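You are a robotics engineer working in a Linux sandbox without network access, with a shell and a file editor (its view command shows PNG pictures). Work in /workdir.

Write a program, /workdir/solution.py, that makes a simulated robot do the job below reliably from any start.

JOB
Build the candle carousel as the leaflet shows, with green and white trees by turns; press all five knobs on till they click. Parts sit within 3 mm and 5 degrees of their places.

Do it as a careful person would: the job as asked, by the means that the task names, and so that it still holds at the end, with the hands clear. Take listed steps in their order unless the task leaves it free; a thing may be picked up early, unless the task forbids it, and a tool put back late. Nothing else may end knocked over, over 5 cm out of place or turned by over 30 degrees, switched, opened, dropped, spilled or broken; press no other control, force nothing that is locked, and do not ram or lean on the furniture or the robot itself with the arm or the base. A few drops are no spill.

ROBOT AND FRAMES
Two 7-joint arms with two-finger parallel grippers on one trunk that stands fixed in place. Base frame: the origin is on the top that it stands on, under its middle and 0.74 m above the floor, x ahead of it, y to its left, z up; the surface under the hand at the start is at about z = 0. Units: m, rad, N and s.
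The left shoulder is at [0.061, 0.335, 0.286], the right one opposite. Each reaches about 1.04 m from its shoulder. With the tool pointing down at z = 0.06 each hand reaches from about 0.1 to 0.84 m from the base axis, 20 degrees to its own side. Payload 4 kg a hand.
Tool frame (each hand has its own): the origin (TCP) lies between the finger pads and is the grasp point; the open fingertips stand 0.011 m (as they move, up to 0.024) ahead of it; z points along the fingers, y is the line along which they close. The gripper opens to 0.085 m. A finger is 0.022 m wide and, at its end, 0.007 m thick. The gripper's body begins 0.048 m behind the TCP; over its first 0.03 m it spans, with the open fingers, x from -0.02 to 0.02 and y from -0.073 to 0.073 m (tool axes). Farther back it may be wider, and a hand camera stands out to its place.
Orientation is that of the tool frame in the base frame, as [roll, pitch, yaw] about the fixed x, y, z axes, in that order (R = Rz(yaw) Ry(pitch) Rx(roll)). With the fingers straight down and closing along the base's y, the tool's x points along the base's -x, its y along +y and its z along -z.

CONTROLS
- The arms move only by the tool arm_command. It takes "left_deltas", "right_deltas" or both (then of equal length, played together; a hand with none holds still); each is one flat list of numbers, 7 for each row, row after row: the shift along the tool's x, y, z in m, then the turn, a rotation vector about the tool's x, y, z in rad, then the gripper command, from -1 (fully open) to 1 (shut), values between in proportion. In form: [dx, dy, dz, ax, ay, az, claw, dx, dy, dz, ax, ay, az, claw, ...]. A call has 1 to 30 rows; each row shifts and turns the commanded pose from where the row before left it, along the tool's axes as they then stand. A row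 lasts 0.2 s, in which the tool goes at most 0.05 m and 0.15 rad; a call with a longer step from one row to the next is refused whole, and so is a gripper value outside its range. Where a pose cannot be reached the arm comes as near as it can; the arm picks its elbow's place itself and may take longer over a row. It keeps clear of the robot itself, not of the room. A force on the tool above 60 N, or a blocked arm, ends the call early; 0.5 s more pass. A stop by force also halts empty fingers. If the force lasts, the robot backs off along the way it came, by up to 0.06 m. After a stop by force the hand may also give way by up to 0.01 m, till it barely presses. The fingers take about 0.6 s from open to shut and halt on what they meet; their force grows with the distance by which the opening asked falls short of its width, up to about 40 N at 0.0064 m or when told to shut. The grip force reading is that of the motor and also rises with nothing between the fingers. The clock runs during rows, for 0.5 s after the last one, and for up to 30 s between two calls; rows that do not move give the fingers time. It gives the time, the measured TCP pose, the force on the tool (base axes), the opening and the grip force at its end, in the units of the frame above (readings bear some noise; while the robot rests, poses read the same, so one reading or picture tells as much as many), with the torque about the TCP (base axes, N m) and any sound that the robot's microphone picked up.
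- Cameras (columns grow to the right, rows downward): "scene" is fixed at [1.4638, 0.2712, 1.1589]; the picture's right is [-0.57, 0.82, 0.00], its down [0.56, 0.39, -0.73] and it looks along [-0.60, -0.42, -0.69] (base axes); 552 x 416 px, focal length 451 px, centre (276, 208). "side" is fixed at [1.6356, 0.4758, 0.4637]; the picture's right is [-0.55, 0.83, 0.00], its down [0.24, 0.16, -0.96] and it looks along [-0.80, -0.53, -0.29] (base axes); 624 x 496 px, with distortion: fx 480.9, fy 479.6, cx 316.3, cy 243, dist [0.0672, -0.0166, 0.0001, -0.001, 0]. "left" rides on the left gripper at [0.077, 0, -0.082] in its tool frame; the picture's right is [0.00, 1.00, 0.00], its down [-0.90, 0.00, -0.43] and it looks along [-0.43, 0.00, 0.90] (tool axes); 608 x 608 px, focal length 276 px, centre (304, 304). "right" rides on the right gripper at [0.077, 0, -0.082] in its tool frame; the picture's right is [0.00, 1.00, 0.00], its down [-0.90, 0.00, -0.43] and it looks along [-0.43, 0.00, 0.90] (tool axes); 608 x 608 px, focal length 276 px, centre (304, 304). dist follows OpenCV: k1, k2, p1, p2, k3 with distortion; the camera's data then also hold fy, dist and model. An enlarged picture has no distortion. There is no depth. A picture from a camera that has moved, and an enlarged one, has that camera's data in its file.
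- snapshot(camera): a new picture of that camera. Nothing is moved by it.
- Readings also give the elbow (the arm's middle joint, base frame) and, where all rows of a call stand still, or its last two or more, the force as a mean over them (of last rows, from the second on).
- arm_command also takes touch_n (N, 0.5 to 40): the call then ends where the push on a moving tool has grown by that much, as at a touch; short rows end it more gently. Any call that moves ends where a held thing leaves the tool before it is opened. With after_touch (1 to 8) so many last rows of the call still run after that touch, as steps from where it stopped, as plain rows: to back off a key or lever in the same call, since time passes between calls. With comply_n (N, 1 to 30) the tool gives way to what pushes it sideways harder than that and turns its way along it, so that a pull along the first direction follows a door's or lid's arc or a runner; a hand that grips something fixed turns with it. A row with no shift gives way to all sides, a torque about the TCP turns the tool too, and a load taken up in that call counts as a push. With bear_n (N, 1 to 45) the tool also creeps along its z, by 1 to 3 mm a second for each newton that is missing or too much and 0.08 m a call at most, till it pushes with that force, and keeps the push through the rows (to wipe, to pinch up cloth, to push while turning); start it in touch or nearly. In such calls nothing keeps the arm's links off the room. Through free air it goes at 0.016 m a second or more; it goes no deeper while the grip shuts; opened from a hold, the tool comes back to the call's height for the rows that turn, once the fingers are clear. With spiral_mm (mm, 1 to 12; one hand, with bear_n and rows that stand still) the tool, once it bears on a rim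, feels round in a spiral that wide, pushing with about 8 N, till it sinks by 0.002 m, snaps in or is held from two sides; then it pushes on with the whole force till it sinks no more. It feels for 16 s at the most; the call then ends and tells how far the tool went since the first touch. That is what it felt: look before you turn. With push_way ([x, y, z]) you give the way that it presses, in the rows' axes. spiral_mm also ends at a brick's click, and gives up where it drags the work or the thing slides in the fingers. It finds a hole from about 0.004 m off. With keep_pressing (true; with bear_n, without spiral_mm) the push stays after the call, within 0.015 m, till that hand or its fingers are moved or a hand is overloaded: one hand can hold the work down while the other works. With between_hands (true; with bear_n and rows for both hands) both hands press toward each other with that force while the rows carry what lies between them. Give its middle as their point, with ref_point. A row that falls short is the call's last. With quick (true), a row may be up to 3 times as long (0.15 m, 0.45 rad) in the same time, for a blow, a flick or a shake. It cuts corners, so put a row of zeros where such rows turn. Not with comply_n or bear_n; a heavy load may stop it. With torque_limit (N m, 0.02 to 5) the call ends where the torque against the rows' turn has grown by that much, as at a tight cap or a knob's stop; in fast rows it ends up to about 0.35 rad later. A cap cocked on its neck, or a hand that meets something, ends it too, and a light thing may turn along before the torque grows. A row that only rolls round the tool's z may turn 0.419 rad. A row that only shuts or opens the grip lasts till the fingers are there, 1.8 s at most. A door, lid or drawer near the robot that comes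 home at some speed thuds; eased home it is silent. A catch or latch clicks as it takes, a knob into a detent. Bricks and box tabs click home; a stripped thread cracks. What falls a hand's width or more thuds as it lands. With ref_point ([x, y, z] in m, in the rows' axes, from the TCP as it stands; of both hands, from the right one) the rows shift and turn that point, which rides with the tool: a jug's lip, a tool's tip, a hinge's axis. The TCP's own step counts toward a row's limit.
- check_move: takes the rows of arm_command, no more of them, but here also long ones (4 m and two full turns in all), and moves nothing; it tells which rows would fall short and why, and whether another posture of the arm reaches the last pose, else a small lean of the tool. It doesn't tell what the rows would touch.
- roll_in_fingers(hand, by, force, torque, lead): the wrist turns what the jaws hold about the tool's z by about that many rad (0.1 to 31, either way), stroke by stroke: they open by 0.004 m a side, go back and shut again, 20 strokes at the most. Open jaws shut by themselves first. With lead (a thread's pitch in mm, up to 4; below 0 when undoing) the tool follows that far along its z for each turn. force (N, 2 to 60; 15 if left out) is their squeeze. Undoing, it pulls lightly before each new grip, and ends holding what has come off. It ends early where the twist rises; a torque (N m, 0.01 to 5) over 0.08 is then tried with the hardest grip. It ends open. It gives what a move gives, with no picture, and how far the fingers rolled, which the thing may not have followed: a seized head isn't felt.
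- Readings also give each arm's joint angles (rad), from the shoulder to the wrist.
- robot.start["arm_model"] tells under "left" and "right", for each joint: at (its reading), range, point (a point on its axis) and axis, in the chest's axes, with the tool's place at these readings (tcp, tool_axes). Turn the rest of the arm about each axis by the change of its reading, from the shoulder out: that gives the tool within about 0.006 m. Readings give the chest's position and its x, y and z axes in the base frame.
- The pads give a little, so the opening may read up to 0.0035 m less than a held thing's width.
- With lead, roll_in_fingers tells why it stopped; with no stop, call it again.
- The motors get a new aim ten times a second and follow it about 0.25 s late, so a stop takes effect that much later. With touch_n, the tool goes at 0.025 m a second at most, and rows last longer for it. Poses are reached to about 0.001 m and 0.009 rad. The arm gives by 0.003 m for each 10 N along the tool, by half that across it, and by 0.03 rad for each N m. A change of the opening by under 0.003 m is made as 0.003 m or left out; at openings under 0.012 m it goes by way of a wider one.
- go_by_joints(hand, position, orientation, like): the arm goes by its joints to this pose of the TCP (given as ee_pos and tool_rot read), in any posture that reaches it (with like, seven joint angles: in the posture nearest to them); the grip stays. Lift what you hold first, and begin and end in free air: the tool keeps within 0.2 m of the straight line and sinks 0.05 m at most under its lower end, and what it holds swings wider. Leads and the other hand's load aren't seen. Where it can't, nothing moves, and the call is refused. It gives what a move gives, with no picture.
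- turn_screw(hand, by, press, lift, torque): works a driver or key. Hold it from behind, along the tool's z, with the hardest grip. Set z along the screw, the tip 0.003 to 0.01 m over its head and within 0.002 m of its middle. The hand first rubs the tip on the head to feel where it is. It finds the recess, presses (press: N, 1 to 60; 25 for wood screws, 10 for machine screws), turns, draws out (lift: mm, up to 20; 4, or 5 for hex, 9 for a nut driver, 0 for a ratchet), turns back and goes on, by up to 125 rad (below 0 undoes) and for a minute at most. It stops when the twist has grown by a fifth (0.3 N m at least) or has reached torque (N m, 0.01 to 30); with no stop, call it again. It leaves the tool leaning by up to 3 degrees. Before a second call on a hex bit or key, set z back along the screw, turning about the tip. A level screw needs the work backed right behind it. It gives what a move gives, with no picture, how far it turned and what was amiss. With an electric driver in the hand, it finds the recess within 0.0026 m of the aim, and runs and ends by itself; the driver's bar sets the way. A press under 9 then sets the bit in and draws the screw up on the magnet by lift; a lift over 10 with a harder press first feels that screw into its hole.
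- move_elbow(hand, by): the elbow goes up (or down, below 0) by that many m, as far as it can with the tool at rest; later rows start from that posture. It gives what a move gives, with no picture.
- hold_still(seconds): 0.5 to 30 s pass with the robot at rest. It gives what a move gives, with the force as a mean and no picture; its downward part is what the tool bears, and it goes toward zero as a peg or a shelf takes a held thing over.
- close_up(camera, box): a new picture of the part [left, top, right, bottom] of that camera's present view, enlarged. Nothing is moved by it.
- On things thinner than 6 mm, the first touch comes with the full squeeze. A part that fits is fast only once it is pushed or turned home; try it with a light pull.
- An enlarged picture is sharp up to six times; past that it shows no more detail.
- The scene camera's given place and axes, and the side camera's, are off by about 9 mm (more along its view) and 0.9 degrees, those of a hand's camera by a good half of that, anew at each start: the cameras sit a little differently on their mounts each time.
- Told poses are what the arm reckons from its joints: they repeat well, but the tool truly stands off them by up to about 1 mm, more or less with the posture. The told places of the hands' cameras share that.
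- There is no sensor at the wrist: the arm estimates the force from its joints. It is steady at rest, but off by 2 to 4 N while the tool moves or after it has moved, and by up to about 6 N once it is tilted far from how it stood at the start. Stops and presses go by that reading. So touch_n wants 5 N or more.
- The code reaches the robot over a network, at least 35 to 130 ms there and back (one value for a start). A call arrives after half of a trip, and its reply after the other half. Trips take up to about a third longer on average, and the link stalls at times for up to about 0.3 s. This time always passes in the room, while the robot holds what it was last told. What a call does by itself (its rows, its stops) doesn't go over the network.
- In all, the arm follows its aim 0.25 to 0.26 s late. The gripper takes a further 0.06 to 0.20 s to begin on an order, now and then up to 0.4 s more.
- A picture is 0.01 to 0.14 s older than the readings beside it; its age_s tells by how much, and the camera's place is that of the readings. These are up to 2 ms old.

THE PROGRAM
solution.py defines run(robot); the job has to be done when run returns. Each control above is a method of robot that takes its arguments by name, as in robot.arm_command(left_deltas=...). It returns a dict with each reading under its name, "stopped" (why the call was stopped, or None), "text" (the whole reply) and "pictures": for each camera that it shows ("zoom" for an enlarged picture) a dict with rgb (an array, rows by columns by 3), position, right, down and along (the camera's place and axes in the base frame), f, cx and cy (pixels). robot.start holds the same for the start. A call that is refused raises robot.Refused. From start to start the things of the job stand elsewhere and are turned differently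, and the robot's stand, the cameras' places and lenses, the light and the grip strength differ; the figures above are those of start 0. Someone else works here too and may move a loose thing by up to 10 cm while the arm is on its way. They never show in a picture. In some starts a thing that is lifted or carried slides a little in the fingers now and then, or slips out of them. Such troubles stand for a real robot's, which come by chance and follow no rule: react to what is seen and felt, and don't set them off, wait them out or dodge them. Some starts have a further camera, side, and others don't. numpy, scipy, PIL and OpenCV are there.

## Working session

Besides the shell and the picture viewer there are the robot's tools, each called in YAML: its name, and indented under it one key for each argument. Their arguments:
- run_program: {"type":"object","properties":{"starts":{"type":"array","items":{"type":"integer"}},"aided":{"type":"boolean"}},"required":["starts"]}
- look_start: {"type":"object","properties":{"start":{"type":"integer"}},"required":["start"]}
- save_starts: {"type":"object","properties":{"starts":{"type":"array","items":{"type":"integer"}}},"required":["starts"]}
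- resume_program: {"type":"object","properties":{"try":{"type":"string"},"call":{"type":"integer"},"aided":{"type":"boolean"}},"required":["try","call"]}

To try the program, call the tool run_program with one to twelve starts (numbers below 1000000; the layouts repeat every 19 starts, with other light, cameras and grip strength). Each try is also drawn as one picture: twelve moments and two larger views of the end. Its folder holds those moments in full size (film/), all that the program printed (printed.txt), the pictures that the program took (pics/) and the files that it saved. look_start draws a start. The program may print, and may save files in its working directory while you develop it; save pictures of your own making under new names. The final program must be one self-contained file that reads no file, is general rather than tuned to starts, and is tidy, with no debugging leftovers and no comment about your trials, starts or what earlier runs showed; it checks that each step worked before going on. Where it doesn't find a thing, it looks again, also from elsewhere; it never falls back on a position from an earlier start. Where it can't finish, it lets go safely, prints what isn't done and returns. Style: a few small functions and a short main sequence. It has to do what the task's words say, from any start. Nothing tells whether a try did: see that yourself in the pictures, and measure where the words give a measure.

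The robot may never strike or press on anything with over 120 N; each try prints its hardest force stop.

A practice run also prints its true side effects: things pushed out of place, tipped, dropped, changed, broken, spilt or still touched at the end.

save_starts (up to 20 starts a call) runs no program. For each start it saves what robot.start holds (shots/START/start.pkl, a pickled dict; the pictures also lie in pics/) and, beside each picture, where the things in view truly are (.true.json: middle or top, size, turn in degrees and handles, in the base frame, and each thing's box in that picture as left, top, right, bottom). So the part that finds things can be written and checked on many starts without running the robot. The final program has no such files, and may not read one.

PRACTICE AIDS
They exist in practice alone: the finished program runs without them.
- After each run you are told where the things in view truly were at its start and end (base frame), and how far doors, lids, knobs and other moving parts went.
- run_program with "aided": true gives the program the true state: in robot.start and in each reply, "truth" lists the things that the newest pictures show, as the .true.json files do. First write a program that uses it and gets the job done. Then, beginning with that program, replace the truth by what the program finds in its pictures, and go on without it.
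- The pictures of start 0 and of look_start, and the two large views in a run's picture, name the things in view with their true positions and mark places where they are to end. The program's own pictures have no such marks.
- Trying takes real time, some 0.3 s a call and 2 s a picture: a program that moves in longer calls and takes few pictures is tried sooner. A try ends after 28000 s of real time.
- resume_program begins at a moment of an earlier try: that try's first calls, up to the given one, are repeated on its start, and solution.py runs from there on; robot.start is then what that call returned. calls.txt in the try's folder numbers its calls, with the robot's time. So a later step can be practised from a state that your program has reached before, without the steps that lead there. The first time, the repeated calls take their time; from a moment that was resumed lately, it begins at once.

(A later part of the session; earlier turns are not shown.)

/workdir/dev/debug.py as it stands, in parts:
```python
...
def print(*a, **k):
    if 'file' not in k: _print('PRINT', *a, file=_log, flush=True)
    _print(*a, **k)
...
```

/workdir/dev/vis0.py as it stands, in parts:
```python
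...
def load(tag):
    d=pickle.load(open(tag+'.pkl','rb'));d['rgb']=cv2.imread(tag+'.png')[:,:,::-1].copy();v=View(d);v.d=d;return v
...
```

run_program:
  starts: [112,113,114,115,116,117,118,119,120,121,122,123]

```text
start 112: the program ran to its end; ended at 1287 s after 644 calls; force stops 0; side effects: none; picture: runs/033_start112/film.png
truly, at the start (base frame, m): carousel base middle [0.565, 0.062, 0.017], turned 96.0 degrees; carousel turntable middle [0.495, 0.273, 0.084], turned 0.0 degrees; wooden tree middle [0.557, -0.305, 0.033], turned 0.0 degrees; carousel pillar middle [0.49, -0.305, 0.063], turned 0.0 degrees; carousel candle middle [0.69, -0.305, 0.015], turned 0.0 degrees; wooden tree middle [0.557, -0.172, 0.033], turned 0.0 degrees; carousel pillar middle [0.49, -0.238, 0.063], turned 0.0 degrees; carousel candle middle [0.69, -0.238, 0.015], turned 0.0 degrees; wooden tree middle [0.567, -0.214, 0.033], turned 74.0 degrees; carousel pillar middle [0.49, -0.172, 0.063], turned 0.0 degrees; carousel candle middle [0.69, -0.172, 0.015], turned 0.0 degrees; wooden tree middle [0.526, -0.121, 0.033], turned -166.0 degrees; carousel pillar middle [0.49, -0.105, 0.063], turned 0.0 degrees; carousel candle middle [0.69, -0.105, 0.015], turned 0.0 degrees; carousel roof middle [0.504, 0.427, 0.016], turned 90.0 degrees; carousel fan middle [0.64, 0.31, 0.018], turned 0.0 degrees
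truly, at the end (base frame, m): carousel base middle [0.565, 0.062, 0.017], turned 96.0 degrees; carousel turntable middle [0.564, 0.062, 0.097], turned -172.0 degrees; wooden tree middle [0.532, 0.058, 0.053], turned 128.0 degrees; carousel pillar middle [0.615, 0.023, 0.073], turned -69.0 degrees; carousel candle middle [0.573, -0.016, 0.025], turned -78.0 degrees; wooden tree middle [0.569, 0.03, 0.053], turned -78.0 degrees; carousel pillar middle [0.526, 0.013, 0.073], turned 6.0 degrees; carousel candle middle [0.488, 0.054, 0.025], turned 88.0 degrees; wooden tree middle [0.597, 0.067, 0.053], turned 127.0 degrees; carousel pillar middle [0.516, 0.101, 0.073], turned 6.0 degrees; carousel candle middle [0.556, 0.14, 0.025], turned 91.0 degrees; wooden tree middle [0.56, 0.095, 0.053], turned -53.0 degrees; carousel pillar middle [0.605, 0.111, 0.073], turned -53.0 degrees; carousel candle middle [0.643, 0.071, 0.025], turned 15.0 degrees; carousel roof middle [0.565, 0.061, 0.123], turned 6.0 degrees; carousel fan middle [0.565, 0.062, 0.154], turned -30.0 degrees
the turntable is not where it was

start 113: the program ran to its end; ended at 1175 s after 609 calls; force stops 0; side effects: none; picture: runs/033_start113/film.png
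truly, at the start (base frame, m): carousel base middle [0.562, 0.014, 0.017], turned 96.0 degrees; carousel turntable middle [0.495, 0.223, 0.084], turned 0.0 degrees; wooden tree middle [0.562, -0.371, 0.033], turned 3.0 degrees; carousel pillar middle [0.495, -0.375, 0.063], turned 3.0 degrees; carousel candle middle [0.695, -0.365, 0.015], turned 3.0 degrees; wooden tree middle [0.529, -0.227, 0.033], turned -69.0 degrees; carousel pillar middle [0.492, -0.308, 0.063], turned 3.0 degrees; carousel candle middle [0.691, -0.298, 0.015], turned 3.0 degrees; wooden tree middle [0.558, -0.305, 0.033], turned 3.0 degrees; carousel pillar middle [0.488, -0.242, 0.063], turned 3.0 degrees; carousel candle middle [0.688, -0.231, 0.015], turned 3.0 degrees; wooden tree middle [0.531, -0.163, 0.033], turned -177.0 degrees; carousel pillar middle [0.485, -0.175, 0.063], turned 3.0 degrees; carousel candle middle [0.685, -0.165, 0.015], turned 3.0 degrees; carousel roof middle [0.504, 0.377, 0.016], turned 90.0 degrees; carousel fan middle [0.64, 0.26, 0.018], turned 0.0 degrees
truly, at the end (base frame, m): carousel base middle [0.562, 0.014, 0.017], turned 96.0 degrees; carousel turntable middle [0.562, 0.014, 0.097], turned -173.0 degrees; wooden tree middle [0.529, 0.011, 0.053], turned 144.0 degrees; carousel pillar middle [0.611, -0.026, 0.073], turned 11.0 degrees; carousel candle middle [0.57, -0.064, 0.025], turned -74.0 degrees; wooden tree middle [0.567, -0.019, 0.053], turned -153.0 degrees; carousel pillar middle [0.523, -0.035, 0.073], turned 72.0 degrees; carousel candle middle [0.485, 0.006, 0.025], turned 107.0 degrees; wooden tree middle [0.594, 0.019, 0.053], turned -4.0 degrees; carousel pillar middle [0.514, 0.054, 0.073], turned 11.0 degrees; carousel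 candle middle [0.554, 0.092, 0.025], turned 107.0 degrees; wooden tree middle [0.557, 0.047, 0.053], turned -29.0 degrees; carousel pillar middle [0.602, 0.063, 0.073], turned -65.0 degrees; carousel candle middle [0.641, 0.022, 0.025], turned 2.0 degrees; carousel roof middle [0.562, 0.014, 0.123], turned -84.0 degrees; carousel fan middle [0.562, 0.014, 0.154], turned -129.0 degrees

start 114: the program ran to its end; ended at 1185 s after 610 calls; force stops 0; side effects: none; picture: runs/033_start114/film.png
truly, at the start (base frame, m): carousel base middle [0.624, -0.03, 0.017], turned 93.0 degrees; carousel turntable middle [0.545, 0.173, 0.084], turned 0.0 degrees; wooden tree middle [0.607, -0.405, 0.033], turned 0.0 degrees; carousel pillar middle [0.54, -0.405, 0.063], turned 0.0 degrees; carousel candle middle [0.74, -0.405, 0.015], turned 0.0 degrees; wooden tree middle [0.577, -0.275, 0.033], turned -51.0 degrees; carousel pillar middle [0.54, -0.338, 0.063], turned 0.0 degrees; carousel candle middle [0.74, -0.338, 0.015], turned 0.0 degrees; wooden tree middle [0.595, -0.341, 0.033], turned 171.0 degrees; carousel pillar middle [0.54, -0.272, 0.063], turned 0.0 degrees; carousel candle middle [0.74, -0.272, 0.015], turned 0.0 degrees; wooden tree middle [0.636, -0.246, 0.033], turned -103.0 degrees; carousel pillar middle [0.54, -0.205, 0.063], turned 0.0 degrees; carousel candle middle [0.74, -0.205, 0.015], turned 0.0 degrees; carousel roof middle [0.554, 0.327, 0.016], turned 90.0 degrees; carousel fan middle [0.69, 0.21, 0.018], turned 0.0 degrees
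truly, at the end (base frame, m): carousel base middle [0.624, -0.03, 0.017], turned 93.0 degrees; carousel turntable middle [0.623, -0.03, 0.097], turned 92.0 degrees; wooden tree middle [0.625, -0.062, 0.053], turned -120.0 degrees; carousel pillar middle [0.671, -0.072, 0.073], turned -27.0 degrees; carousel candle middle [0.629, -0.109, 0.025], turned 33.0 degrees; wooden tree middle [0.591, -0.031, 0.053], turned 117.0 degrees; carousel pillar middle [0.582, -0.077, 0.073], turned 4.0 degrees; carousel candle middle [0.546, -0.034, 0.025], turned 53.0 degrees; wooden tree middle [0.622, 0.002, 0.053], turned -98.0 degrees; carousel pillar middle [0.577, 0.012, 0.073], turned 4.0 degrees; carousel candle middle [0.619, 0.048, 0.025], turned -28.0 degrees; wooden tree middle [0.656, -0.029, 0.053], turned -176.0 degrees; carousel pillar middle [0.666, 0.017, 0.073], turned -58.0 degrees; carousel candle middle [0.702, -0.025, 0.025], turned -6.0 degrees; carousel roof middle [0.624, -0.031, 0.123], turned 3.0 degrees; carousel fan middle [0.624, -0.03, 0.154], turned -87.0 degrees

start 115: the program ran to its end; ended at 1270 s after 634 calls; force stops 0; side effects: none; picture: runs/033_start115/film.png
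truly, at the start (base frame, m): carousel base middle [0.557, 0.081, 0.017], turned 95.0 degrees; carousel turntable middle [0.495, 0.273, 0.084], turned 0.0 degrees; wooden tree middle [0.557, -0.305, 0.033], turned 0.0 degrees; carousel pillar middle [0.49, -0.305, 0.063], turned 0.0 degrees; carousel candle middle [0.69, -0.305, 0.015], turned 0.0 degrees; wooden tree middle [0.537, -0.195, 0.033], turned 160.0 degrees; carousel pillar middle [0.49, -0.238, 0.063], turned 0.0 degrees; carousel candle middle [0.69, -0.238, 0.015], turned 0.0 degrees; wooden tree middle [0.557, -0.238, 0.033], turned 0.0 degrees; carousel pillar middle [0.49, -0.172, 0.063], turned 0.0 degrees; carousel candle middle [0.69, -0.172, 0.015], turned 0.0 degrees; wooden tree middle [0.557, -0.105, 0.033], turned 0.0 degrees; carousel pillar middle [0.49, -0.105, 0.063], turned 0.0 degrees; carousel candle middle [0.69, -0.105, 0.015], turned 0.0 degrees; carousel roof middle [0.504, 0.427, 0.016], turned 90.0 degrees; carousel fan middle [0.64, 0.31, 0.018], turned 0.0 degrees
truly, at the end (base frame, m): carousel base middle [0.557, 0.081, 0.017], turned 95.0 degrees; carousel turntable middle [0.557, 0.081, 0.097], turned -175.0 degrees; wooden tree middle [0.524, 0.078, 0.053], turned 155.0 degrees; carousel pillar middle [0.605, 0.04, 0.073], turned 6.0 degrees; carousel candle middle [0.564, 0.003, 0.025], turned -91.0 degrees; wooden tree middle [0.56, 0.048, 0.053], turned 75.0 degrees; carousel pillar middle [0.516, 0.033, 0.073], turned 5.0 degrees; carousel candle middle [0.479, 0.074, 0.025], turned 88.0 degrees; wooden tree middle [0.589, 0.084, 0.053], turned 65.0 degrees; carousel pillar middle [0.509, 0.121, 0.073], turned 6.0 degrees; carousel candle middle [0.551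, 0.159, 0.025], turned 97.0 degrees; wooden tree middle [0.554, 0.113, 0.053], turned 36.0 degrees; carousel pillar middle [0.598, 0.129, 0.073], turned -55.0 degrees; carousel candle middle [0.635, 0.087, 0.025], turned -1.0 degrees; carousel roof middle [0.557, 0.08, 0.123], turned 5.0 degrees; carousel fan middle [0.557, 0.081, 0.154], turned 5.0 degrees

start 116: the program ran to its end; ended at 1255 s after 619 calls; force stops 0; side effects: none; picture: runs/033_start116/film.png
truly, at the start (base frame, m): carousel base middle [0.609, 0.055, 0.017], turned 90.0 degrees; carousel turntable middle [0.545, 0.273, 0.084], turned 0.0 degrees; wooden tree middle [0.607, -0.305, 0.033], turned 0.0 degrees; carousel pillar middle [0.54, -0.305, 0.063], turned 0.0 degrees; carousel candle middle [0.74, -0.305, 0.015], turned 0.0 degrees; wooden tree middle [0.607, -0.172, 0.033], turned 0.0 degrees; carousel pillar middle [0.54, -0.238, 0.063], turned 0.0 degrees; carousel candle middle [0.74, -0.238, 0.015], turned 0.0 degrees; wooden tree middle [0.579, -0.25, 0.033], turned -129.0 degrees; carousel pillar middle [0.54, -0.172, 0.063], turned 0.0 degrees; carousel candle middle [0.74, -0.172, 0.015], turned 0.0 degrees; wooden tree middle [0.607, -0.105, 0.033], turned 0.0 degrees; carousel pillar middle [0.54, -0.105, 0.063], turned 0.0 degrees; carousel candle middle [0.74, -0.105, 0.015], turned 0.0 degrees; carousel roof middle [0.554, 0.427, 0.016], turned 90.0 degrees; carousel fan middle [0.69, 0.31, 0.018], turned 0.0 degrees
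truly, at the end (base frame, m): carousel base middle [0.609, 0.055, 0.017], turned 90.0 degrees; carousel turntable middle [0.609, 0.055, 0.097], turned 91.0 degrees; wooden tree middle [0.576, 0.055, 0.053], turned 152.0 degrees; carousel pillar middle [0.654, 0.01, 0.073], turned -75.0 degrees; carousel candle middle [0.609, -0.023, 0.025], turned 23.0 degrees; wooden tree middle [0.609, 0.023, 0.053], turned -148.0 degrees; carousel pillar middle [0.564, 0.011, 0.073], turned 0.0 degrees; carousel candle middle [0.532, 0.055, 0.025], turned -76.0 degrees; wooden tree middle [0.641, 0.056, 0.053], turned -172.0 degrees; carousel pillar middle [0.565, 0.1, 0.073], turned 15.0 degrees; carousel candle middle [0.687, 0.055, 0.025], turned -4.0 degrees; wooden tree middle [0.608, 0.088, 0.053], turned 16.0 degrees; carousel pillar middle [0.654, 0.1, 0.073], turned -60.0 degrees; carousel candle middle [0.609, 0.134, 0.025], turned -61.0 degrees; carousel roof middle [0.61, 0.055, 0.123], turned 0.0 degrees; carousel fan middle [0.609, 0.055, 0.154], turned 0.0 degrees

start 117: the program ran to its end; ended at 1370 s after 709 calls; force stops 0; side effects: none; picture: runs/033_start117/film.png
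truly, at the start (base frame, m): carousel base middle [0.563, 0.072, 0.017], turned 82.0 degrees; carousel turntable middle [0.495, 0.273, 0.084], turned 0.0 degrees; wooden tree middle [0.557, -0.305, 0.033], turned 0.0 degrees; carousel pillar middle [0.49, -0.305, 0.063], turned 0.0 degrees; carousel candle middle [0.69, -0.305, 0.015], turned 0.0 degrees; wooden tree middle [0.552, -0.15, 0.033], turned 149.0 degrees; carousel pillar middle [0.49, -0.238, 0.063], turned 0.0 degrees; carousel candle middle [0.69, -0.238, 0.015], turned 0.0 degrees; wooden tree middle [0.545, -0.214, 0.033], turned 33.0 degrees; carousel pillar middle [0.49, -0.172, 0.063], turned 0.0 degrees; carousel candle middle [0.69, -0.172, 0.015], turned 0.0 degrees; wooden tree middle [0.557, -0.105, 0.033], turned 0.0 degrees; carousel pillar middle [0.49, -0.105, 0.063], turned 0.0 degrees; carousel candle middle [0.69, -0.105, 0.015], turned 0.0 degrees; carousel roof middle [0.504, 0.427, 0.016], turned 90.0 degrees; carousel fan middle [0.64, 0.31, 0.018], turned 0.0 degrees
truly, at the end (base frame, m): carousel base middle [0.563, 0.072, 0.017], turned 82.0 degrees; carousel turntable middle [0.563, 0.072, 0.097], turned 81.0 degrees; wooden tree middle [0.531, 0.078, 0.053], turned 141.0 degrees; carousel pillar middle [0.602, 0.021, 0.073], turned 7.0 degrees; carousel candle middle [0.553, -0.006, 0.025], turned -91.0 degrees; wooden tree middle [0.558, 0.04, 0.053], turned 49.0 degrees; carousel pillar middle [0.514, 0.034, 0.073], turned -8.0 degrees; carousel candle middle [0.486, 0.083, 0.025], turned 129.0 degrees; wooden tree middle [0.595, 0.067, 0.053], turned 10.0 degrees; carousel pillar middle [0.525, 0.122, 0.073], turned 84.0 degrees; carousel candle middle [0.574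, 0.149, 0.025], turned 72.0 degrees; wooden tree middle [0.568, 0.104, 0.053], turned 35.0 degrees; carousel pillar middle [0.614, 0.11, 0.073], turned -39.0 degrees; carousel candle middle [0.641, 0.062, 0.025], turned -3.0 degrees; carousel roof middle [0.564, 0.072, 0.123], turned -8.0 degrees; carousel fan middle [0.563, 0.072, 0.154], turned -9.0 degrees
the top knob or its place keeps turning

start 118: the program ran to its end; ended at 1339 s after 691 calls; force stops 0; side effects: none; picture: runs/033_start118/film.png
truly, at the start (base frame, m): carousel base middle [0.625, 0.004, 0.017], turned 95.0 degrees; carousel turntable middle [0.545, 0.223, 0.084], turned 0.0 degrees; wooden tree middle [0.607, -0.364, 0.033], turned 2.0 degrees; carousel pillar middle [0.54, -0.367, 0.063], turned 2.0 degrees; carousel candle middle [0.74, -0.358, 0.015], turned 2.0 degrees; wooden tree middle [0.568, -0.236, 0.033], turned 2.0 degrees; carousel pillar middle [0.537, -0.3, 0.063], turned 2.0 degrees; carousel candle middle [0.737, -0.292, 0.015], turned 2.0 degrees; wooden tree middle [0.604, -0.298, 0.033], turned 2.0 degrees; carousel pillar middle [0.535, -0.234, 0.063], turned 2.0 degrees; carousel candle middle [0.734, -0.225, 0.015], turned 2.0 degrees; wooden tree middle [0.624, -0.197, 0.033], turned -15.0 degrees; carousel pillar middle [0.532, -0.167, 0.063], turned 2.0 degrees; carousel candle middle [0.732, -0.159, 0.015], turned 2.0 degrees; carousel roof middle [0.554, 0.377, 0.016], turned 90.0 degrees; carousel fan middle [0.69, 0.26, 0.018], turned 0.0 degrees
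truly, at the end (base frame, m): carousel base middle [0.625, 0.004, 0.017], turned 95.0 degrees; carousel turntable middle [0.625, 0.004, 0.097], turned 95.0 degrees; wooden tree middle [0.628, -0.029, 0.053], turned -128.0 degrees; carousel pillar middle [0.673, -0.037, 0.073], turned -53.0 degrees; carousel candle middle [0.63, -0.074, 0.025], turned 161.0 degrees; wooden tree middle [0.591, 0.002, 0.053], turned 173.0 degrees; carousel pillar middle [0.584, -0.044, 0.073], turned 4.0 degrees; carousel candle middle [0.546, -0.002, 0.025], turned 44.0 degrees; wooden tree middle [0.622, 0.036, 0.053], turned 96.0 degrees; carousel pillar middle [0.578, 0.045, 0.073], turned 30.0 degrees; carousel candle middle [0.618, 0.082, 0.025], turned -26.0 degrees; wooden tree middle [0.658, 0.006, 0.053], turned -85.0 degrees; carousel pillar middle [0.665, 0.052, 0.073], turned -53.0 degrees; carousel candle middle [0.703, 0.011, 0.025], turned -7.0 degrees; carousel roof middle [0.625, 0.004, 0.123], turned 94.0 degrees; carousel fan middle [0.625, 0.004, 0.154], turned -40.0 degrees
the fingers did not get hold of the candle

start 119: the program ran to its end; ended at 1315 s after 673 calls; force stops 0; side effects: none; picture: runs/033_start119/film.png
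truly, at the start (base frame, m): carousel base middle [0.619, -0.019, 0.017], turned -89.0 degrees; carousel turntable middle [0.545, 0.173, 0.084], turned 0.0 degrees; wooden tree middle [0.585, -0.412, 0.033], turned -3.0 degrees; carousel pillar middle [0.518, -0.408, 0.063], turned -3.0 degrees; carousel candle middle [0.718, -0.42, 0.015], turned -3.0 degrees; wooden tree middle [0.579, -0.269, 0.033], turned 166.0 degrees; carousel pillar middle [0.522, -0.341, 0.063], turned -3.0 degrees; carousel candle middle [0.722, -0.354, 0.015], turned -3.0 degrees; wooden tree middle [0.591, -0.319, 0.033], turned -139.0 degrees; carousel pillar middle [0.526, -0.275, 0.063], turned -3.0 degrees; carousel candle middle [0.726, -0.287, 0.015], turned -3.0 degrees; wooden tree middle [0.607, -0.198, 0.033], turned 122.0 degrees; carousel pillar middle [0.53, -0.208, 0.063], turned -3.0 degrees; carousel candle middle [0.73, -0.22, 0.015], turned -3.0 degrees; carousel roof middle [0.554, 0.327, 0.016], turned 90.0 degrees; carousel fan middle [0.69, 0.21, 0.018], turned 0.0 degrees
truly, at the end (base frame, m): carousel base middle [0.619, -0.019, 0.017], turned -89.0 degrees; carousel turntable middle [0.619, -0.019, 0.097], turned -178.0 degrees; wooden tree middle [0.62, -0.052, 0.053], turned -122.0 degrees; carousel pillar middle [0.664, -0.064, 0.073], turned -86.0 degrees; carousel candle middle [0.62, -0.098, 0.025], turned -161.0 degrees; wooden tree middle [0.586, -0.02, 0.053], turned -27.0 degrees; carousel pillar middle [0.576, -0.065, 0.073], turned -7.0 degrees; carousel candle middle [0.542, -0.02, 0.025], turned 81.0 degrees; wooden tree middle [0.618, 0.013, 0.053], turned 12.0 degrees; carousel pillar middle [0.575, 0.025, 0.073], turned -3.0 degrees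; carousel candle middle [0.619, 0.059, 0.025], turned 18.0 degrees; wooden tree middle [0.651, -0.018, 0.053], turned -179.0 degrees; carousel pillar middle [0.664, 0.026, 0.073], turned -79.0 degrees; carousel candle middle [0.697, -0.018, 0.025], turned -8.0 degrees; carousel roof middle [0.619, -0.02, 0.123], turned 0.0 degrees; carousel fan middle [0.619, -0.019, 0.154], turned -90.0 degrees
the knob is not where it was

start 120: the program ran to its end; ended at 1195 s after 610 calls; force stops 0; side effects: none; picture: runs/033_start120/film.png
truly, at the start (base frame, m): carousel base middle [0.623, 0.026, 0.017], turned 90.0 degrees; carousel turntable middle [0.545, 0.224, 0.084], turned -2.0 degrees; wooden tree middle [0.602, -0.356, 0.033], turned -1.0 degrees; carousel pillar middle [0.535, -0.355, 0.063], turned -1.0 degrees; carousel candle middle [0.735, -0.357, 0.015], turned -1.0 degrees; wooden tree middle [0.603, -0.222, 0.033], turned -1.0 degrees; carousel pillar middle [0.536, -0.288, 0.063], turned -1.0 degrees; carousel candle middle [0.736, -0.29, 0.015], turned -1.0 degrees; wooden tree middle [0.591, -0.304, 0.033], turned 131.0 degrees; carousel pillar middle [0.537, -0.221, 0.063], turned -1.0 degrees; carousel candle middle [0.737, -0.224, 0.015], turned -1.0 degrees; wooden tree middle [0.579, -0.173, 0.033], turned -116.0 degrees; carousel pillar middle [0.537, -0.155, 0.063], turned -1.0 degrees; carousel candle middle [0.738, -0.157, 0.015], turned -1.0 degrees; carousel roof middle [0.56, 0.378, 0.016], turned 88.0 degrees; carousel fan middle [0.692, 0.256, 0.018], turned -2.0 degrees
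truly, at the end (base frame, m): carousel base middle [0.623, 0.026, 0.017], turned 90.0 degrees; carousel turntable middle [0.623, 0.025, 0.097], turned 0.0 degrees; wooden tree middle [0.622, -0.008, 0.053], turned -122.0 degrees; carousel pillar middle [0.668, -0.019, 0.073], turned -76.0 degrees; carousel candle middle [0.623, -0.053, 0.025], turned 162.0 degrees; wooden tree middle [0.589, 0.026, 0.053], turned -121.0 degrees; carousel pillar middle [0.579, -0.019, 0.073], turned -1.0 degrees; carousel candle middle [0.546, 0.026, 0.025], turned 50.0 degrees; wooden tree middle [0.623, 0.058, 0.053], turned 176.0 degrees; carousel pillar middle [0.579, 0.071, 0.073], turned 14.0 degrees; carousel candle middle [0.624, 0.103, 0.025], turned 80.0 degrees; wooden tree middle [0.655, 0.025, 0.053], turned -102.0 degrees; carousel pillar middle [0.668, 0.07, 0.073], turned -61.0 degrees; carousel candle middle [0.702, 0.025, 0.025], turned -9.0 degrees; carousel roof middle [0.623, 0.025, 0.123], turned 1.0 degrees; carousel fan middle [0.623, 0.025, 0.154], turned 1.0 degrees

start 121: the program ran to its end; ended at 1177 s after 616 calls; force stops 0; side effects: none; picture: runs/033_start121/film.png
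truly, at the start (base frame, m): carousel base middle [0.539, 0.067, 0.017], turned 81.0 degrees; carousel turntable middle [0.495, 0.273, 0.084], turned 0.0 degrees; wooden tree middle [0.557, -0.305, 0.033], turned 0.0 degrees; carousel pillar middle [0.49, -0.305, 0.063], turned 0.0 degrees; carousel candle middle [0.69, -0.305, 0.015], turned 0.0 degrees; wooden tree middle [0.53, -0.214, 0.033], turned 98.0 degrees; carousel pillar middle [0.49, -0.238, 0.063], turned 0.0 degrees; carousel candle middle [0.69, -0.238, 0.015], turned 0.0 degrees; wooden tree middle [0.559, -0.258, 0.033], turned -8.0 degrees; carousel pillar middle [0.49, -0.172, 0.063], turned 0.0 degrees; carousel candle middle [0.69, -0.172, 0.015], turned 0.0 degrees; wooden tree middle [0.551, -0.095, 0.033], turned -80.0 degrees; carousel pillar middle [0.49, -0.105, 0.063], turned 0.0 degrees; carousel candle middle [0.69, -0.105, 0.015], turned 0.0 degrees; carousel roof middle [0.504, 0.427, 0.016], turned 90.0 degrees; carousel fan middle [0.64, 0.31, 0.018], turned 0.0 degrees
truly, at the end (base frame, m): carousel base middle [0.539, 0.067, 0.017], turned 82.0 degrees; carousel turntable middle [0.538, 0.067, 0.097], turned 81.0 degrees; wooden tree middle [0.533, 0.035, 0.053], turned -114.0 degrees; carousel pillar middle [0.59, 0.104, 0.073], turned 82.0 degrees; carousel candle middle [0.617, 0.056, 0.025], turned -3.0 degrees; wooden tree middle [0.57, 0.062, 0.053], turned 74.0 degrees; carousel pillar middle [0.576, 0.017, 0.073], turned 82.0 degrees; carousel candle middle [0.527, -0.01, 0.025], turned -152.0 degrees; wooden tree middle [0.543, 0.099, 0.053], turned 148.0 degrees; carousel pillar middle [0.489, 0.03, 0.073], turned 82.0 degrees; carousel candle middle [0.462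, 0.078, 0.025], turned 88.0 degrees; wooden tree middle [0.506, 0.073, 0.053], turned 134.0 degrees; carousel pillar middle [0.502, 0.118, 0.073], turned 82.0 degrees; carousel candle middle [0.55, 0.144, 0.025], turned 52.0 degrees; carousel roof middle [0.538, 0.067, 0.123], turned -98.0 degrees; carousel fan middle [0.539, 0.067, 0.154], turned -99.0 degrees

start 122: the program ran to its end; ended at 1170 s after 599 calls; force stops 0; side effects: none; picture: runs/033_start122/film.png
truly, at the start (base frame, m): carousel base middle [0.593, 0.007, 0.017], turned 87.0 degrees; carousel turntable middle [0.545, 0.223, 0.084], turned 0.0 degrees; wooden tree middle [0.607, -0.355, 0.033], turned 0.0 degrees; carousel pillar middle [0.54, -0.355, 0.063], turned 0.0 degrees; carousel candle middle [0.74, -0.355, 0.015], turned 0.0 degrees; wooden tree middle [0.581, -0.192, 0.033], turned 139.0 degrees; carousel pillar middle [0.54, -0.288, 0.063], turned 0.0 degrees; carousel candle middle [0.74, -0.288, 0.015], turned 0.0 degrees; wooden tree middle [0.582, -0.254, 0.033], turned -50.0 degrees; carousel pillar middle [0.54, -0.222, 0.063], turned 0.0 degrees; carousel candle middle [0.74, -0.222, 0.015], turned 0.0 degrees; wooden tree middle [0.628, -0.153, 0.033], turned 100.0 degrees; carousel pillar middle [0.54, -0.155, 0.063], turned 0.0 degrees; carousel candle middle [0.74, -0.155, 0.015], turned 0.0 degrees; carousel roof middle [0.554, 0.377, 0.016], turned 90.0 degrees; carousel fan middle [0.69, 0.26, 0.018], turned 0.0 degrees
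truly, at the end (base frame, m): carousel base middle [0.593, 0.007, 0.017], turned 87.0 degrees; carousel turntable middle [0.593, 0.007, 0.097], turned -179.0 degrees; wooden tree middle [0.56, 0.006, 0.053], turned 136.0 degrees; carousel pillar middle [0.636, -0.04, 0.073], turned -3.0 degrees; carousel candle middle [0.589, -0.072, 0.025], turned 169.0 degrees; wooden tree middle [0.594, -0.025, 0.053], turned 50.0 degrees; carousel pillar middle [0.547, -0.035, 0.073], turned -3.0 degrees; carousel candle middle [0.515, 0.01, 0.025], turned -86.0 degrees; wooden tree middle [0.625, 0.008, 0.053], turned -63.0 degrees; carousel pillar middle [0.551, 0.054, 0.073], turned -2.0 degrees; carousel candle middle [0.597, 0.086, 0.025], turned -54.0 degrees; wooden tree middle [0.592, 0.04, 0.053], turned -49.0 degrees; carousel pillar middle [0.64, 0.05, 0.073], turned -64.0 degrees; carousel candle middle [0.672, 0.003, 0.025], turned -11.0 degrees; carousel roof middle [0.593, 0.007, 0.123], turned 88.0 degrees; carousel fan middle [0.593, 0.007, 0.154], turned -37.0 degrees

start 123: the program ran to its end; ended at 1233 s after 620 calls; force stops 0; side effects: none; picture: runs/033_start123/film.png
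truly, at the start (base frame, m): carousel base middle [0.59, 0.013, 0.017], turned 96.0 degrees; carousel turntable middle [0.545, 0.223, 0.084], turned 0.0 degrees; wooden tree middle [0.607, -0.355, 0.033], turned 0.0 degrees; carousel pillar middle [0.54, -0.355, 0.063], turned 0.0 degrees; carousel candle middle [0.74, -0.355, 0.015], turned 0.0 degrees; wooden tree middle [0.596, -0.234, 0.033], turned -38.0 degrees; carousel pillar middle [0.54, -0.288, 0.063], turned 0.0 degrees; carousel candle middle [0.74, -0.288, 0.015], turned 0.0 degrees; wooden tree middle [0.607, -0.288, 0.033], turned 0.0 degrees; carousel pillar middle [0.54, -0.222, 0.063], turned 0.0 degrees; carousel candle middle [0.74, -0.222, 0.015], turned 0.0 degrees; wooden tree middle [0.607, -0.155, 0.033], turned 0.0 degrees; carousel pillar middle [0.54, -0.155, 0.063], turned 0.0 degrees; carousel candle middle [0.74, -0.155, 0.015], turned 0.0 degrees; carousel roof middle [0.554, 0.377, 0.016], turned 90.0 degrees; carousel fan middle [0.69, 0.26, 0.018], turned 0.0 degrees
truly, at the end (base frame, m): carousel base middle [0.59, 0.013, 0.017], turned 96.0 degrees; carousel turntable middle [0.59, 0.013, 0.097], turned -174.0 degrees; wooden tree middle [0.557, 0.01, 0.053], turned 141.0 degrees; carousel pillar middle [0.639, -0.027, 0.073], turned 5.0 degrees; carousel candle middle [0.599, -0.065, 0.025], turned 177.0 degrees; wooden tree middle [0.594, -0.02, 0.053], turned -122.0 degrees; carousel pillar middle [0.551, -0.036, 0.073], turned 6.0 degrees; carousel candle middle [0.513, 0.006, 0.025], turned 54.0 degrees; wooden tree middle [0.622, 0.016, 0.053], turned -69.0 degrees; carousel pillar middle [0.542, 0.053, 0.073], turned 6.0 degrees; carousel candle middle [0.583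, 0.091, 0.025], turned -31.0 degrees; wooden tree middle [0.587, 0.046, 0.053], turned 126.0 degrees; carousel pillar middle [0.631, 0.062, 0.073], turned -54.0 degrees; carousel candle middle [0.668, 0.02, 0.025], turned 1.0 degrees; carousel roof middle [0.591, 0.013, 0.123], turned 6.0 degrees; carousel fan middle [0.59, 0.013, 0.154], turned 6.0 degrees
```

```bash
cd /workdir; cmp solution.py clean.py && echo same; ls runs/033_start112; ls runs/033_start112/film | head -20; head -c 1200 runs/033_start112/calls.txt; echo; for s in $(seq 112 123); do echo $s $(grep -ci "snap\|click" runs/033_start$s/calls.txt) $(cat runs/033_start$s/printed.txt | tr '\n' '|'); done
```

```text
same
calls.txt
film
film.png
pics
printed.txt
solution.py
00_0s.png
01_38s.png
02_81s.png
03_138s.png
04_197s.png
05_296s.png
06_432s.png
07_599s.png
08_781s.png
09_967s.png
10_1139s.png
11_1287s.png
1 3.0 s arm_command
2 5.6 s arm_command
3 12.6 s go_by_joints
4 19.6 s go_by_joints
5 20.6 s arm_command
6 23.9 s arm_command
7 25.3 s arm_command
8 25.4 s snapshot
9 28.6 s arm_command
10 31.9 s arm_command
11 33.3 s arm_command
12 34.2 s arm_command
13 37.8 s arm_command
14 39.1 s arm_command
15 39.2 s snapshot
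16 42.3 s arm_command
17 48.8 s arm_command
18 52.1 s arm_command
19 53.5 s arm_command
20 53.5 s close_up
21 55.5 s arm_command
22 58.3 s arm_command
23 59.6 s arm_command
24 59.7 s close_up
25 61.6 s arm_command
26 64.7 s arm_command
27 66.1 s arm_command
28 66.1 s close_up
29 68.1 s arm_command
30 71.3 s arm_command
31 72.6 s arm_command
32 72.7 s close_up
33 74.7 s arm_command
34 77.9 s arm_command
35 79.2 s arm_command
36 79.3 s close_up
37 81.2 s arm_command
38 84.4 s arm_command
39 85.7 s arm_command
40 85.8 s close_up
41 87.9 s arm_command
42 94.5 s arm_command
43 95.7 s arm_command
44 97.0 s arm_command
45 97.9 s arm_command
46 103.7 s arm_command
47 105.0 s arm_command
48 105.1 s close_up
49 107.1 s arm_command
50 109.9 s arm_command
51 111.2 s arm_command
52 111.3 s close_up
53 113.3 s arm_command
54 116.4 s arm_command
55 117.8 s arm_command
56 117.8 s close_up
112 6 the turntable is not where it was|
113 4
114 4
115 4
116 4
117 6 the top knob or its place keeps turning|
118 6 the fingers did not get hold of the candle|
119 6 the knob is not where it was|
120 4
121 4
122 4
123 4
```

View /workdir/runs/033_start117/film.png

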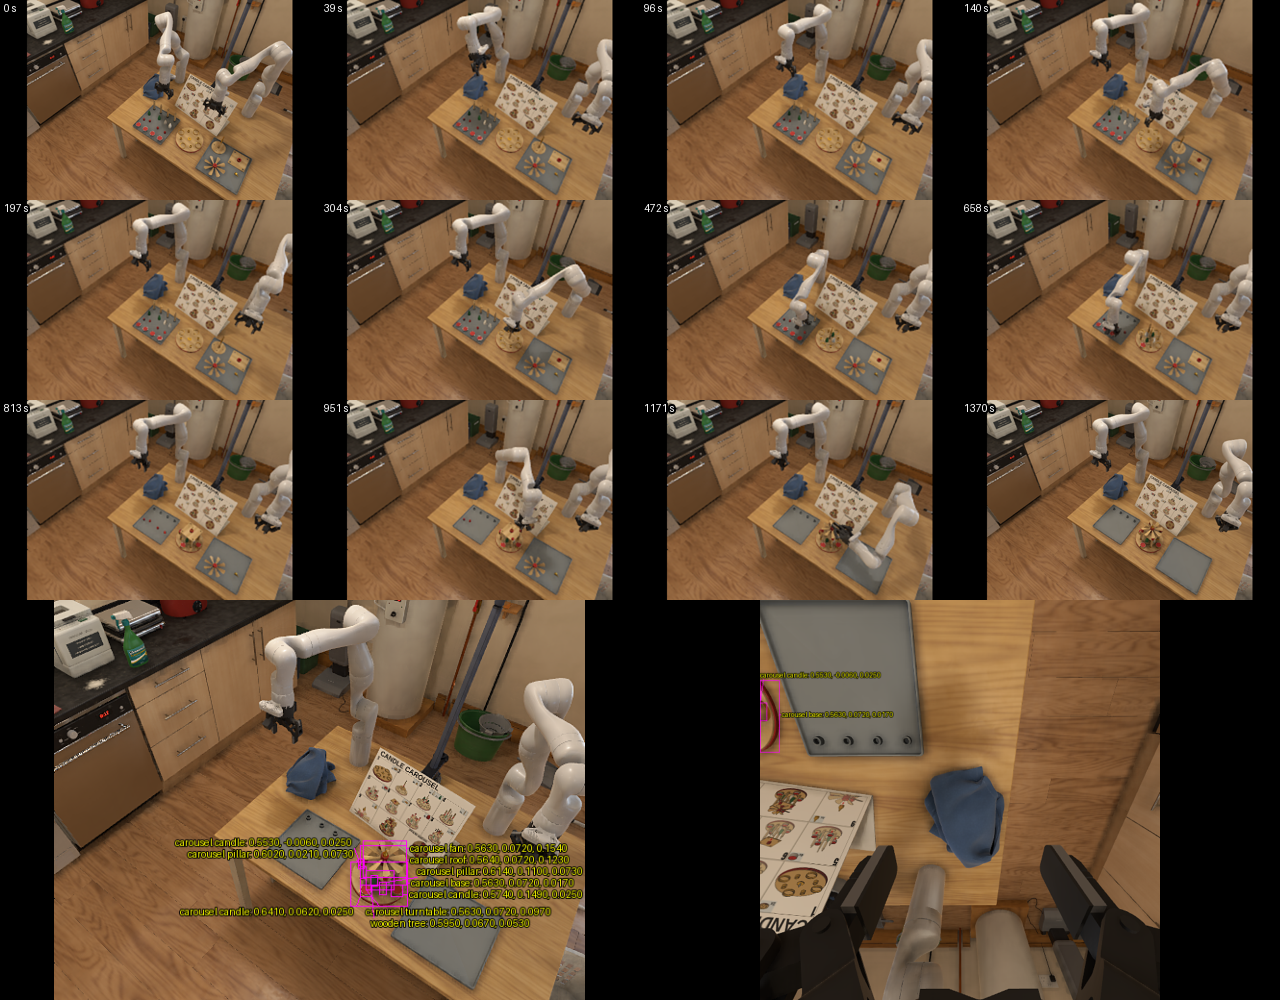

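```bash
cd /workdir; ls runs/033_start113/pics | wc -l; ls runs/033_start113/pics | tail -12; mkdir -p pics; python3 - <<'E'
import glob, cv2, numpy as np
T=[]
for s in range(112,124):
    f=sorted(glob.glob(f'runs/033_start{s}/pics/*.png')+glob.glob(f'runs/033_start{s}/pics/*.jpg'))
    im=cv2.resize(cv2.imread(f[-1]),(400,400),interpolation=cv2.INTER_AREA)
    cv2.putText(im,f'{s} {f[-1].split("/")[-1]}',(5,20),0,0.6,(0,255,255),2); T.append(im); print(s,len(f))
cv2.imwrite('pics/end033.png',np.vstack([np.hstack(T[k:k+4]) for k in (0,4,8)]))
E
```

```text
192
615_zoom.json
615_zoom.png
620_zoom.json
620_zoom.png
634_zoom.json
634_zoom.png
638_zoom.json
638_zoom.png
642_zoom.json
642_zoom.png
658_zoom.json
658_zoom.png
112 102
113 96
114 93
115 98
116 92
117 106
118 104
119 105
120 93
121 93
122 93
123 95
```

View /workdir/pics/end033.png

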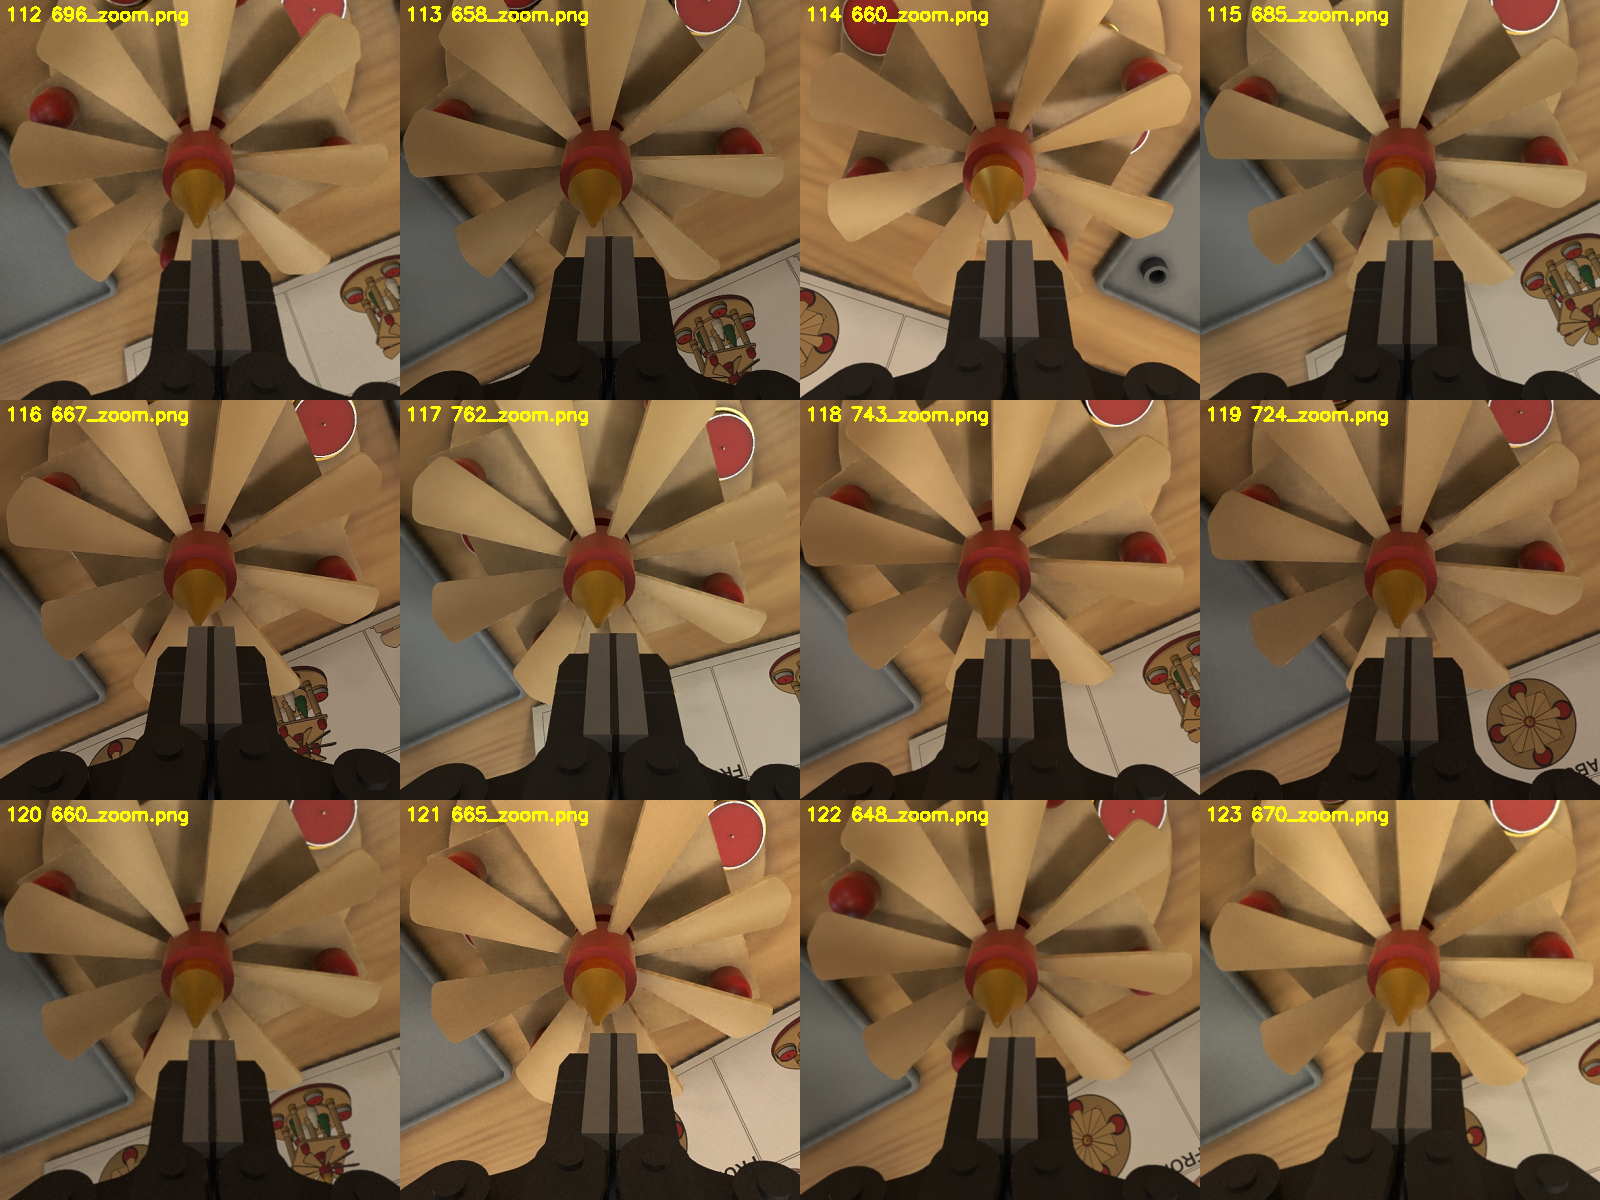

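```bash
cd /workdir; python3 - <<'E'
import glob, cv2, numpy as np
def sheet(s, lo, hi, name, cols=8, px=200):
    f=sorted(glob.glob(f'runs/033_start{s}/pics/*.png'))[lo:hi]
    T=[]
    for p in f:
        im=cv2.resize(cv2.imread(p),(px,px),interpolation=cv2.INTER_AREA)
        cv2.putText(im,p.split("/")[-1][:3],(5,16),0,0.5,(0,255,255),2); T.append(im)
    while len(T)%cols: T.append(T[0]*0)
    cv2.imwrite(name,np.vstack([np.hstack(T[k:k+cols]) for k in range(0,len(T),cols)]))
sheet(117,-48,None,'pics/s117.png')
E
```

```text
(no output)
```

View /workdir/pics/s117.png

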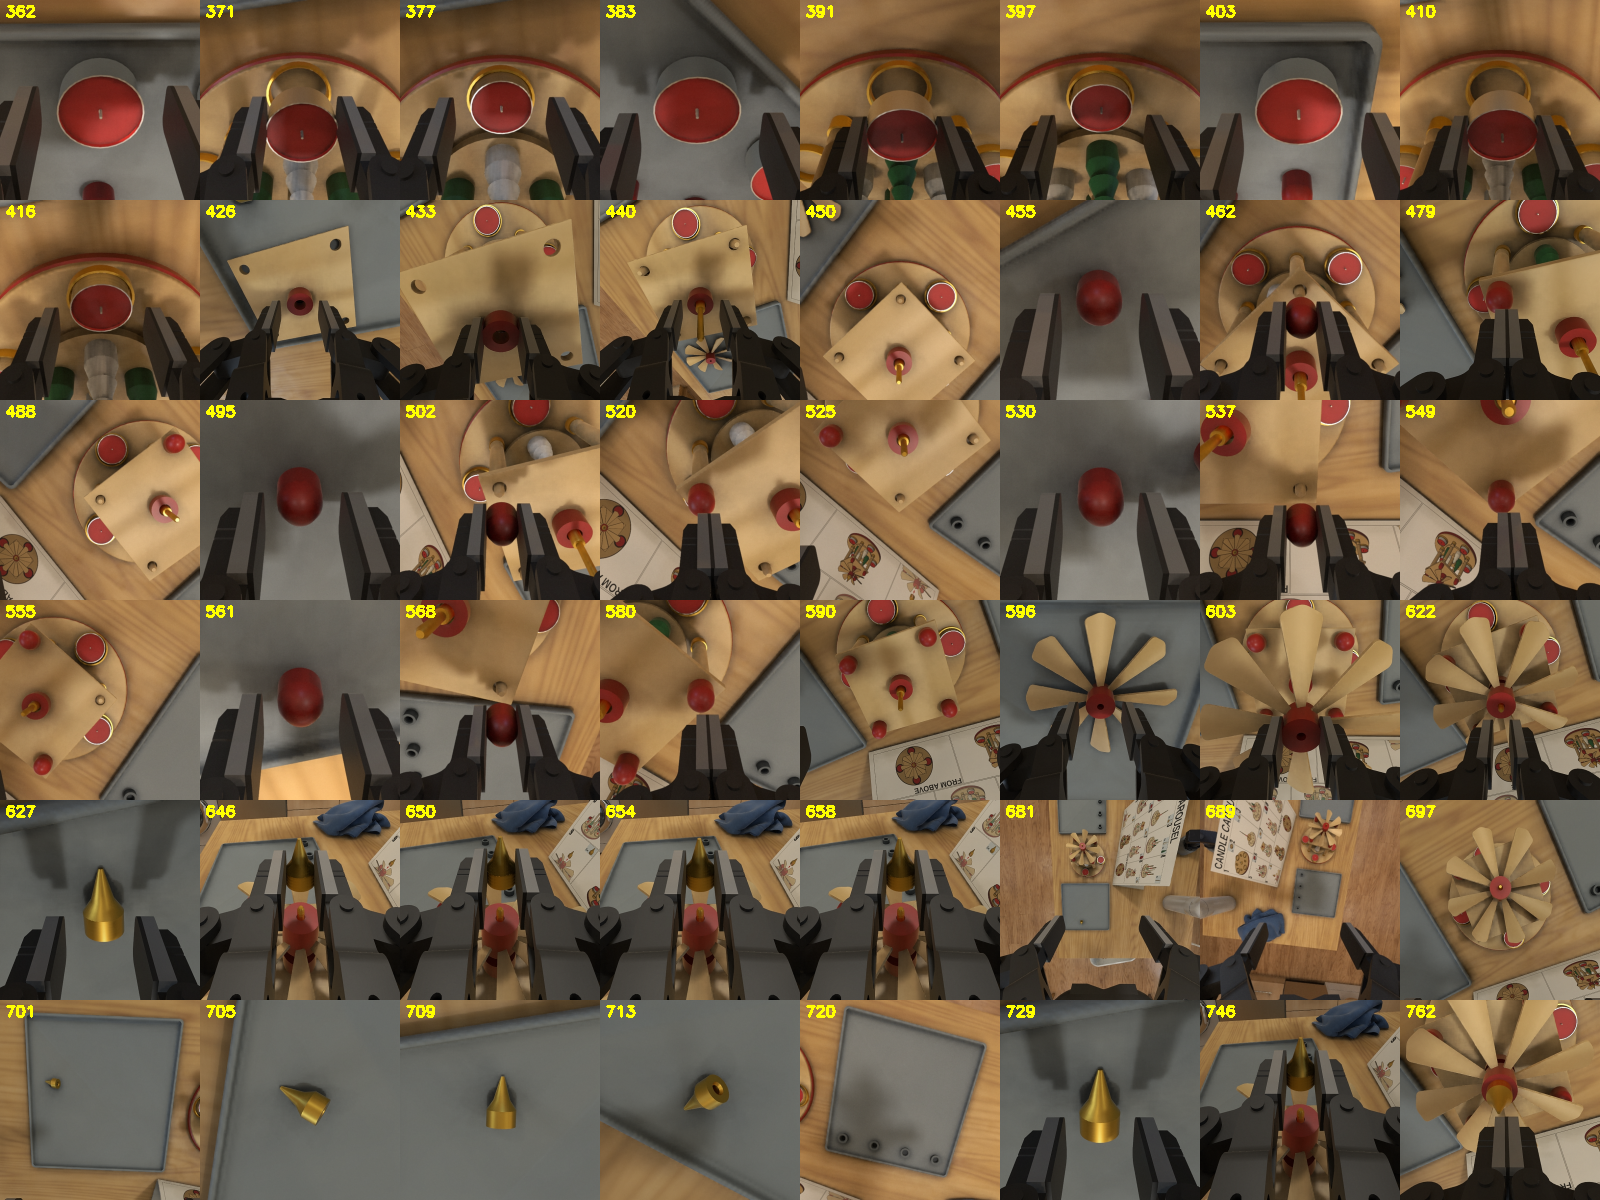

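```bash
cd /workdir; cat runs/033_start113/pics/658_zoom.json | head -c 600; echo; python3 - <<'E'
import glob, cv2, json, numpy as np
B={112:(565,62),113:(562,14),114:(624,-30),115:(557,81),116:(609,55),117:(563,72),118:(625,4),119:(619,-19),120:(623,26),121:(539,67),122:(593,7),123:(590,13)}
K=[];Tr=[]
for s,b in B.items():
    f=sorted(glob.glob(f'runs/033_start{s}/pics/*.png'))
    J=[json.load(open(p[:-4]+'.json')) for p in f]
    pos=np.array([j['position'] for j in J])*1e3
    d=np.linalg.norm(pos-np.r_[b,158],axis=1); h=pos[:,2]-158
    k=[i for i in range(len(f)-16,len(f)) if 'zoom' in f[i] and ((abs(d[i]-230)<9 and abs(h[i]-202)<9) or (abs(d[i]-270)<9 and abs(h[i]-267)<9))]
    k=k[-1] if k else [i for i in range(len(f)) if abs(d[i]-230)<9 and abs(h[i]-202)<9][-1]
    def tile(i):
        im=cv2.resize(cv2.imread(f[i]),(266,266),interpolation=cv2.INTER_AREA); cv2.putText(im,f'{s} {f[i].split("/")[-1][:3]}',(5,18),0,0.55,(0,255,255),2); return im
    K.append(tile(k))
    # first picture near the base that shows most green and white together
    best=None
    for i in range(20,len(f)-25):
        if np.linalg.norm(pos[i,:2]-b)<140 and 'zoom' in f[i]:
            im=cv2.resize(cv2.imread(f[i]),(150,150)).astype(float)+3
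            g=((np.log(im[...,1]/im[...,2])>0.3)&(im[...,1]>im[...,0])).astype(np.uint8)
            n,l,st,c=cv2.connectedComponentsWithStats(g); a=sorted(st[1:,4])[::-1]+[0,0]
            if best is None or a[1]>best[0]: best=a[1],i
    Tr.append(tile(best[1]))
T=K+Tr
cv2.imwrite('pics/chk033.png',np.vstack([np.hstack(T[k:k+6]) for k in range(0,24,6)]))
E
```

```text
{"position": [0.626, -0.03, 0.3207], "right": [-0.5368, -0.8437, 0.0034], "down": [-0.7578, 0.484, 0.4376], "along": [-0.3709, 0.2323, -0.8991], "f": 704.7, "cx": 324.4, "cy": 263.1, "age_s": 0.117}Traceback (most recent call last):
  File "<stdin>", line 10, in <module>
IndexError: list index out of range
```

View /workdir/pics/chk033.png

```text
The path /workdir/pics/chk033.png does not exist. Please provide a valid path.
```

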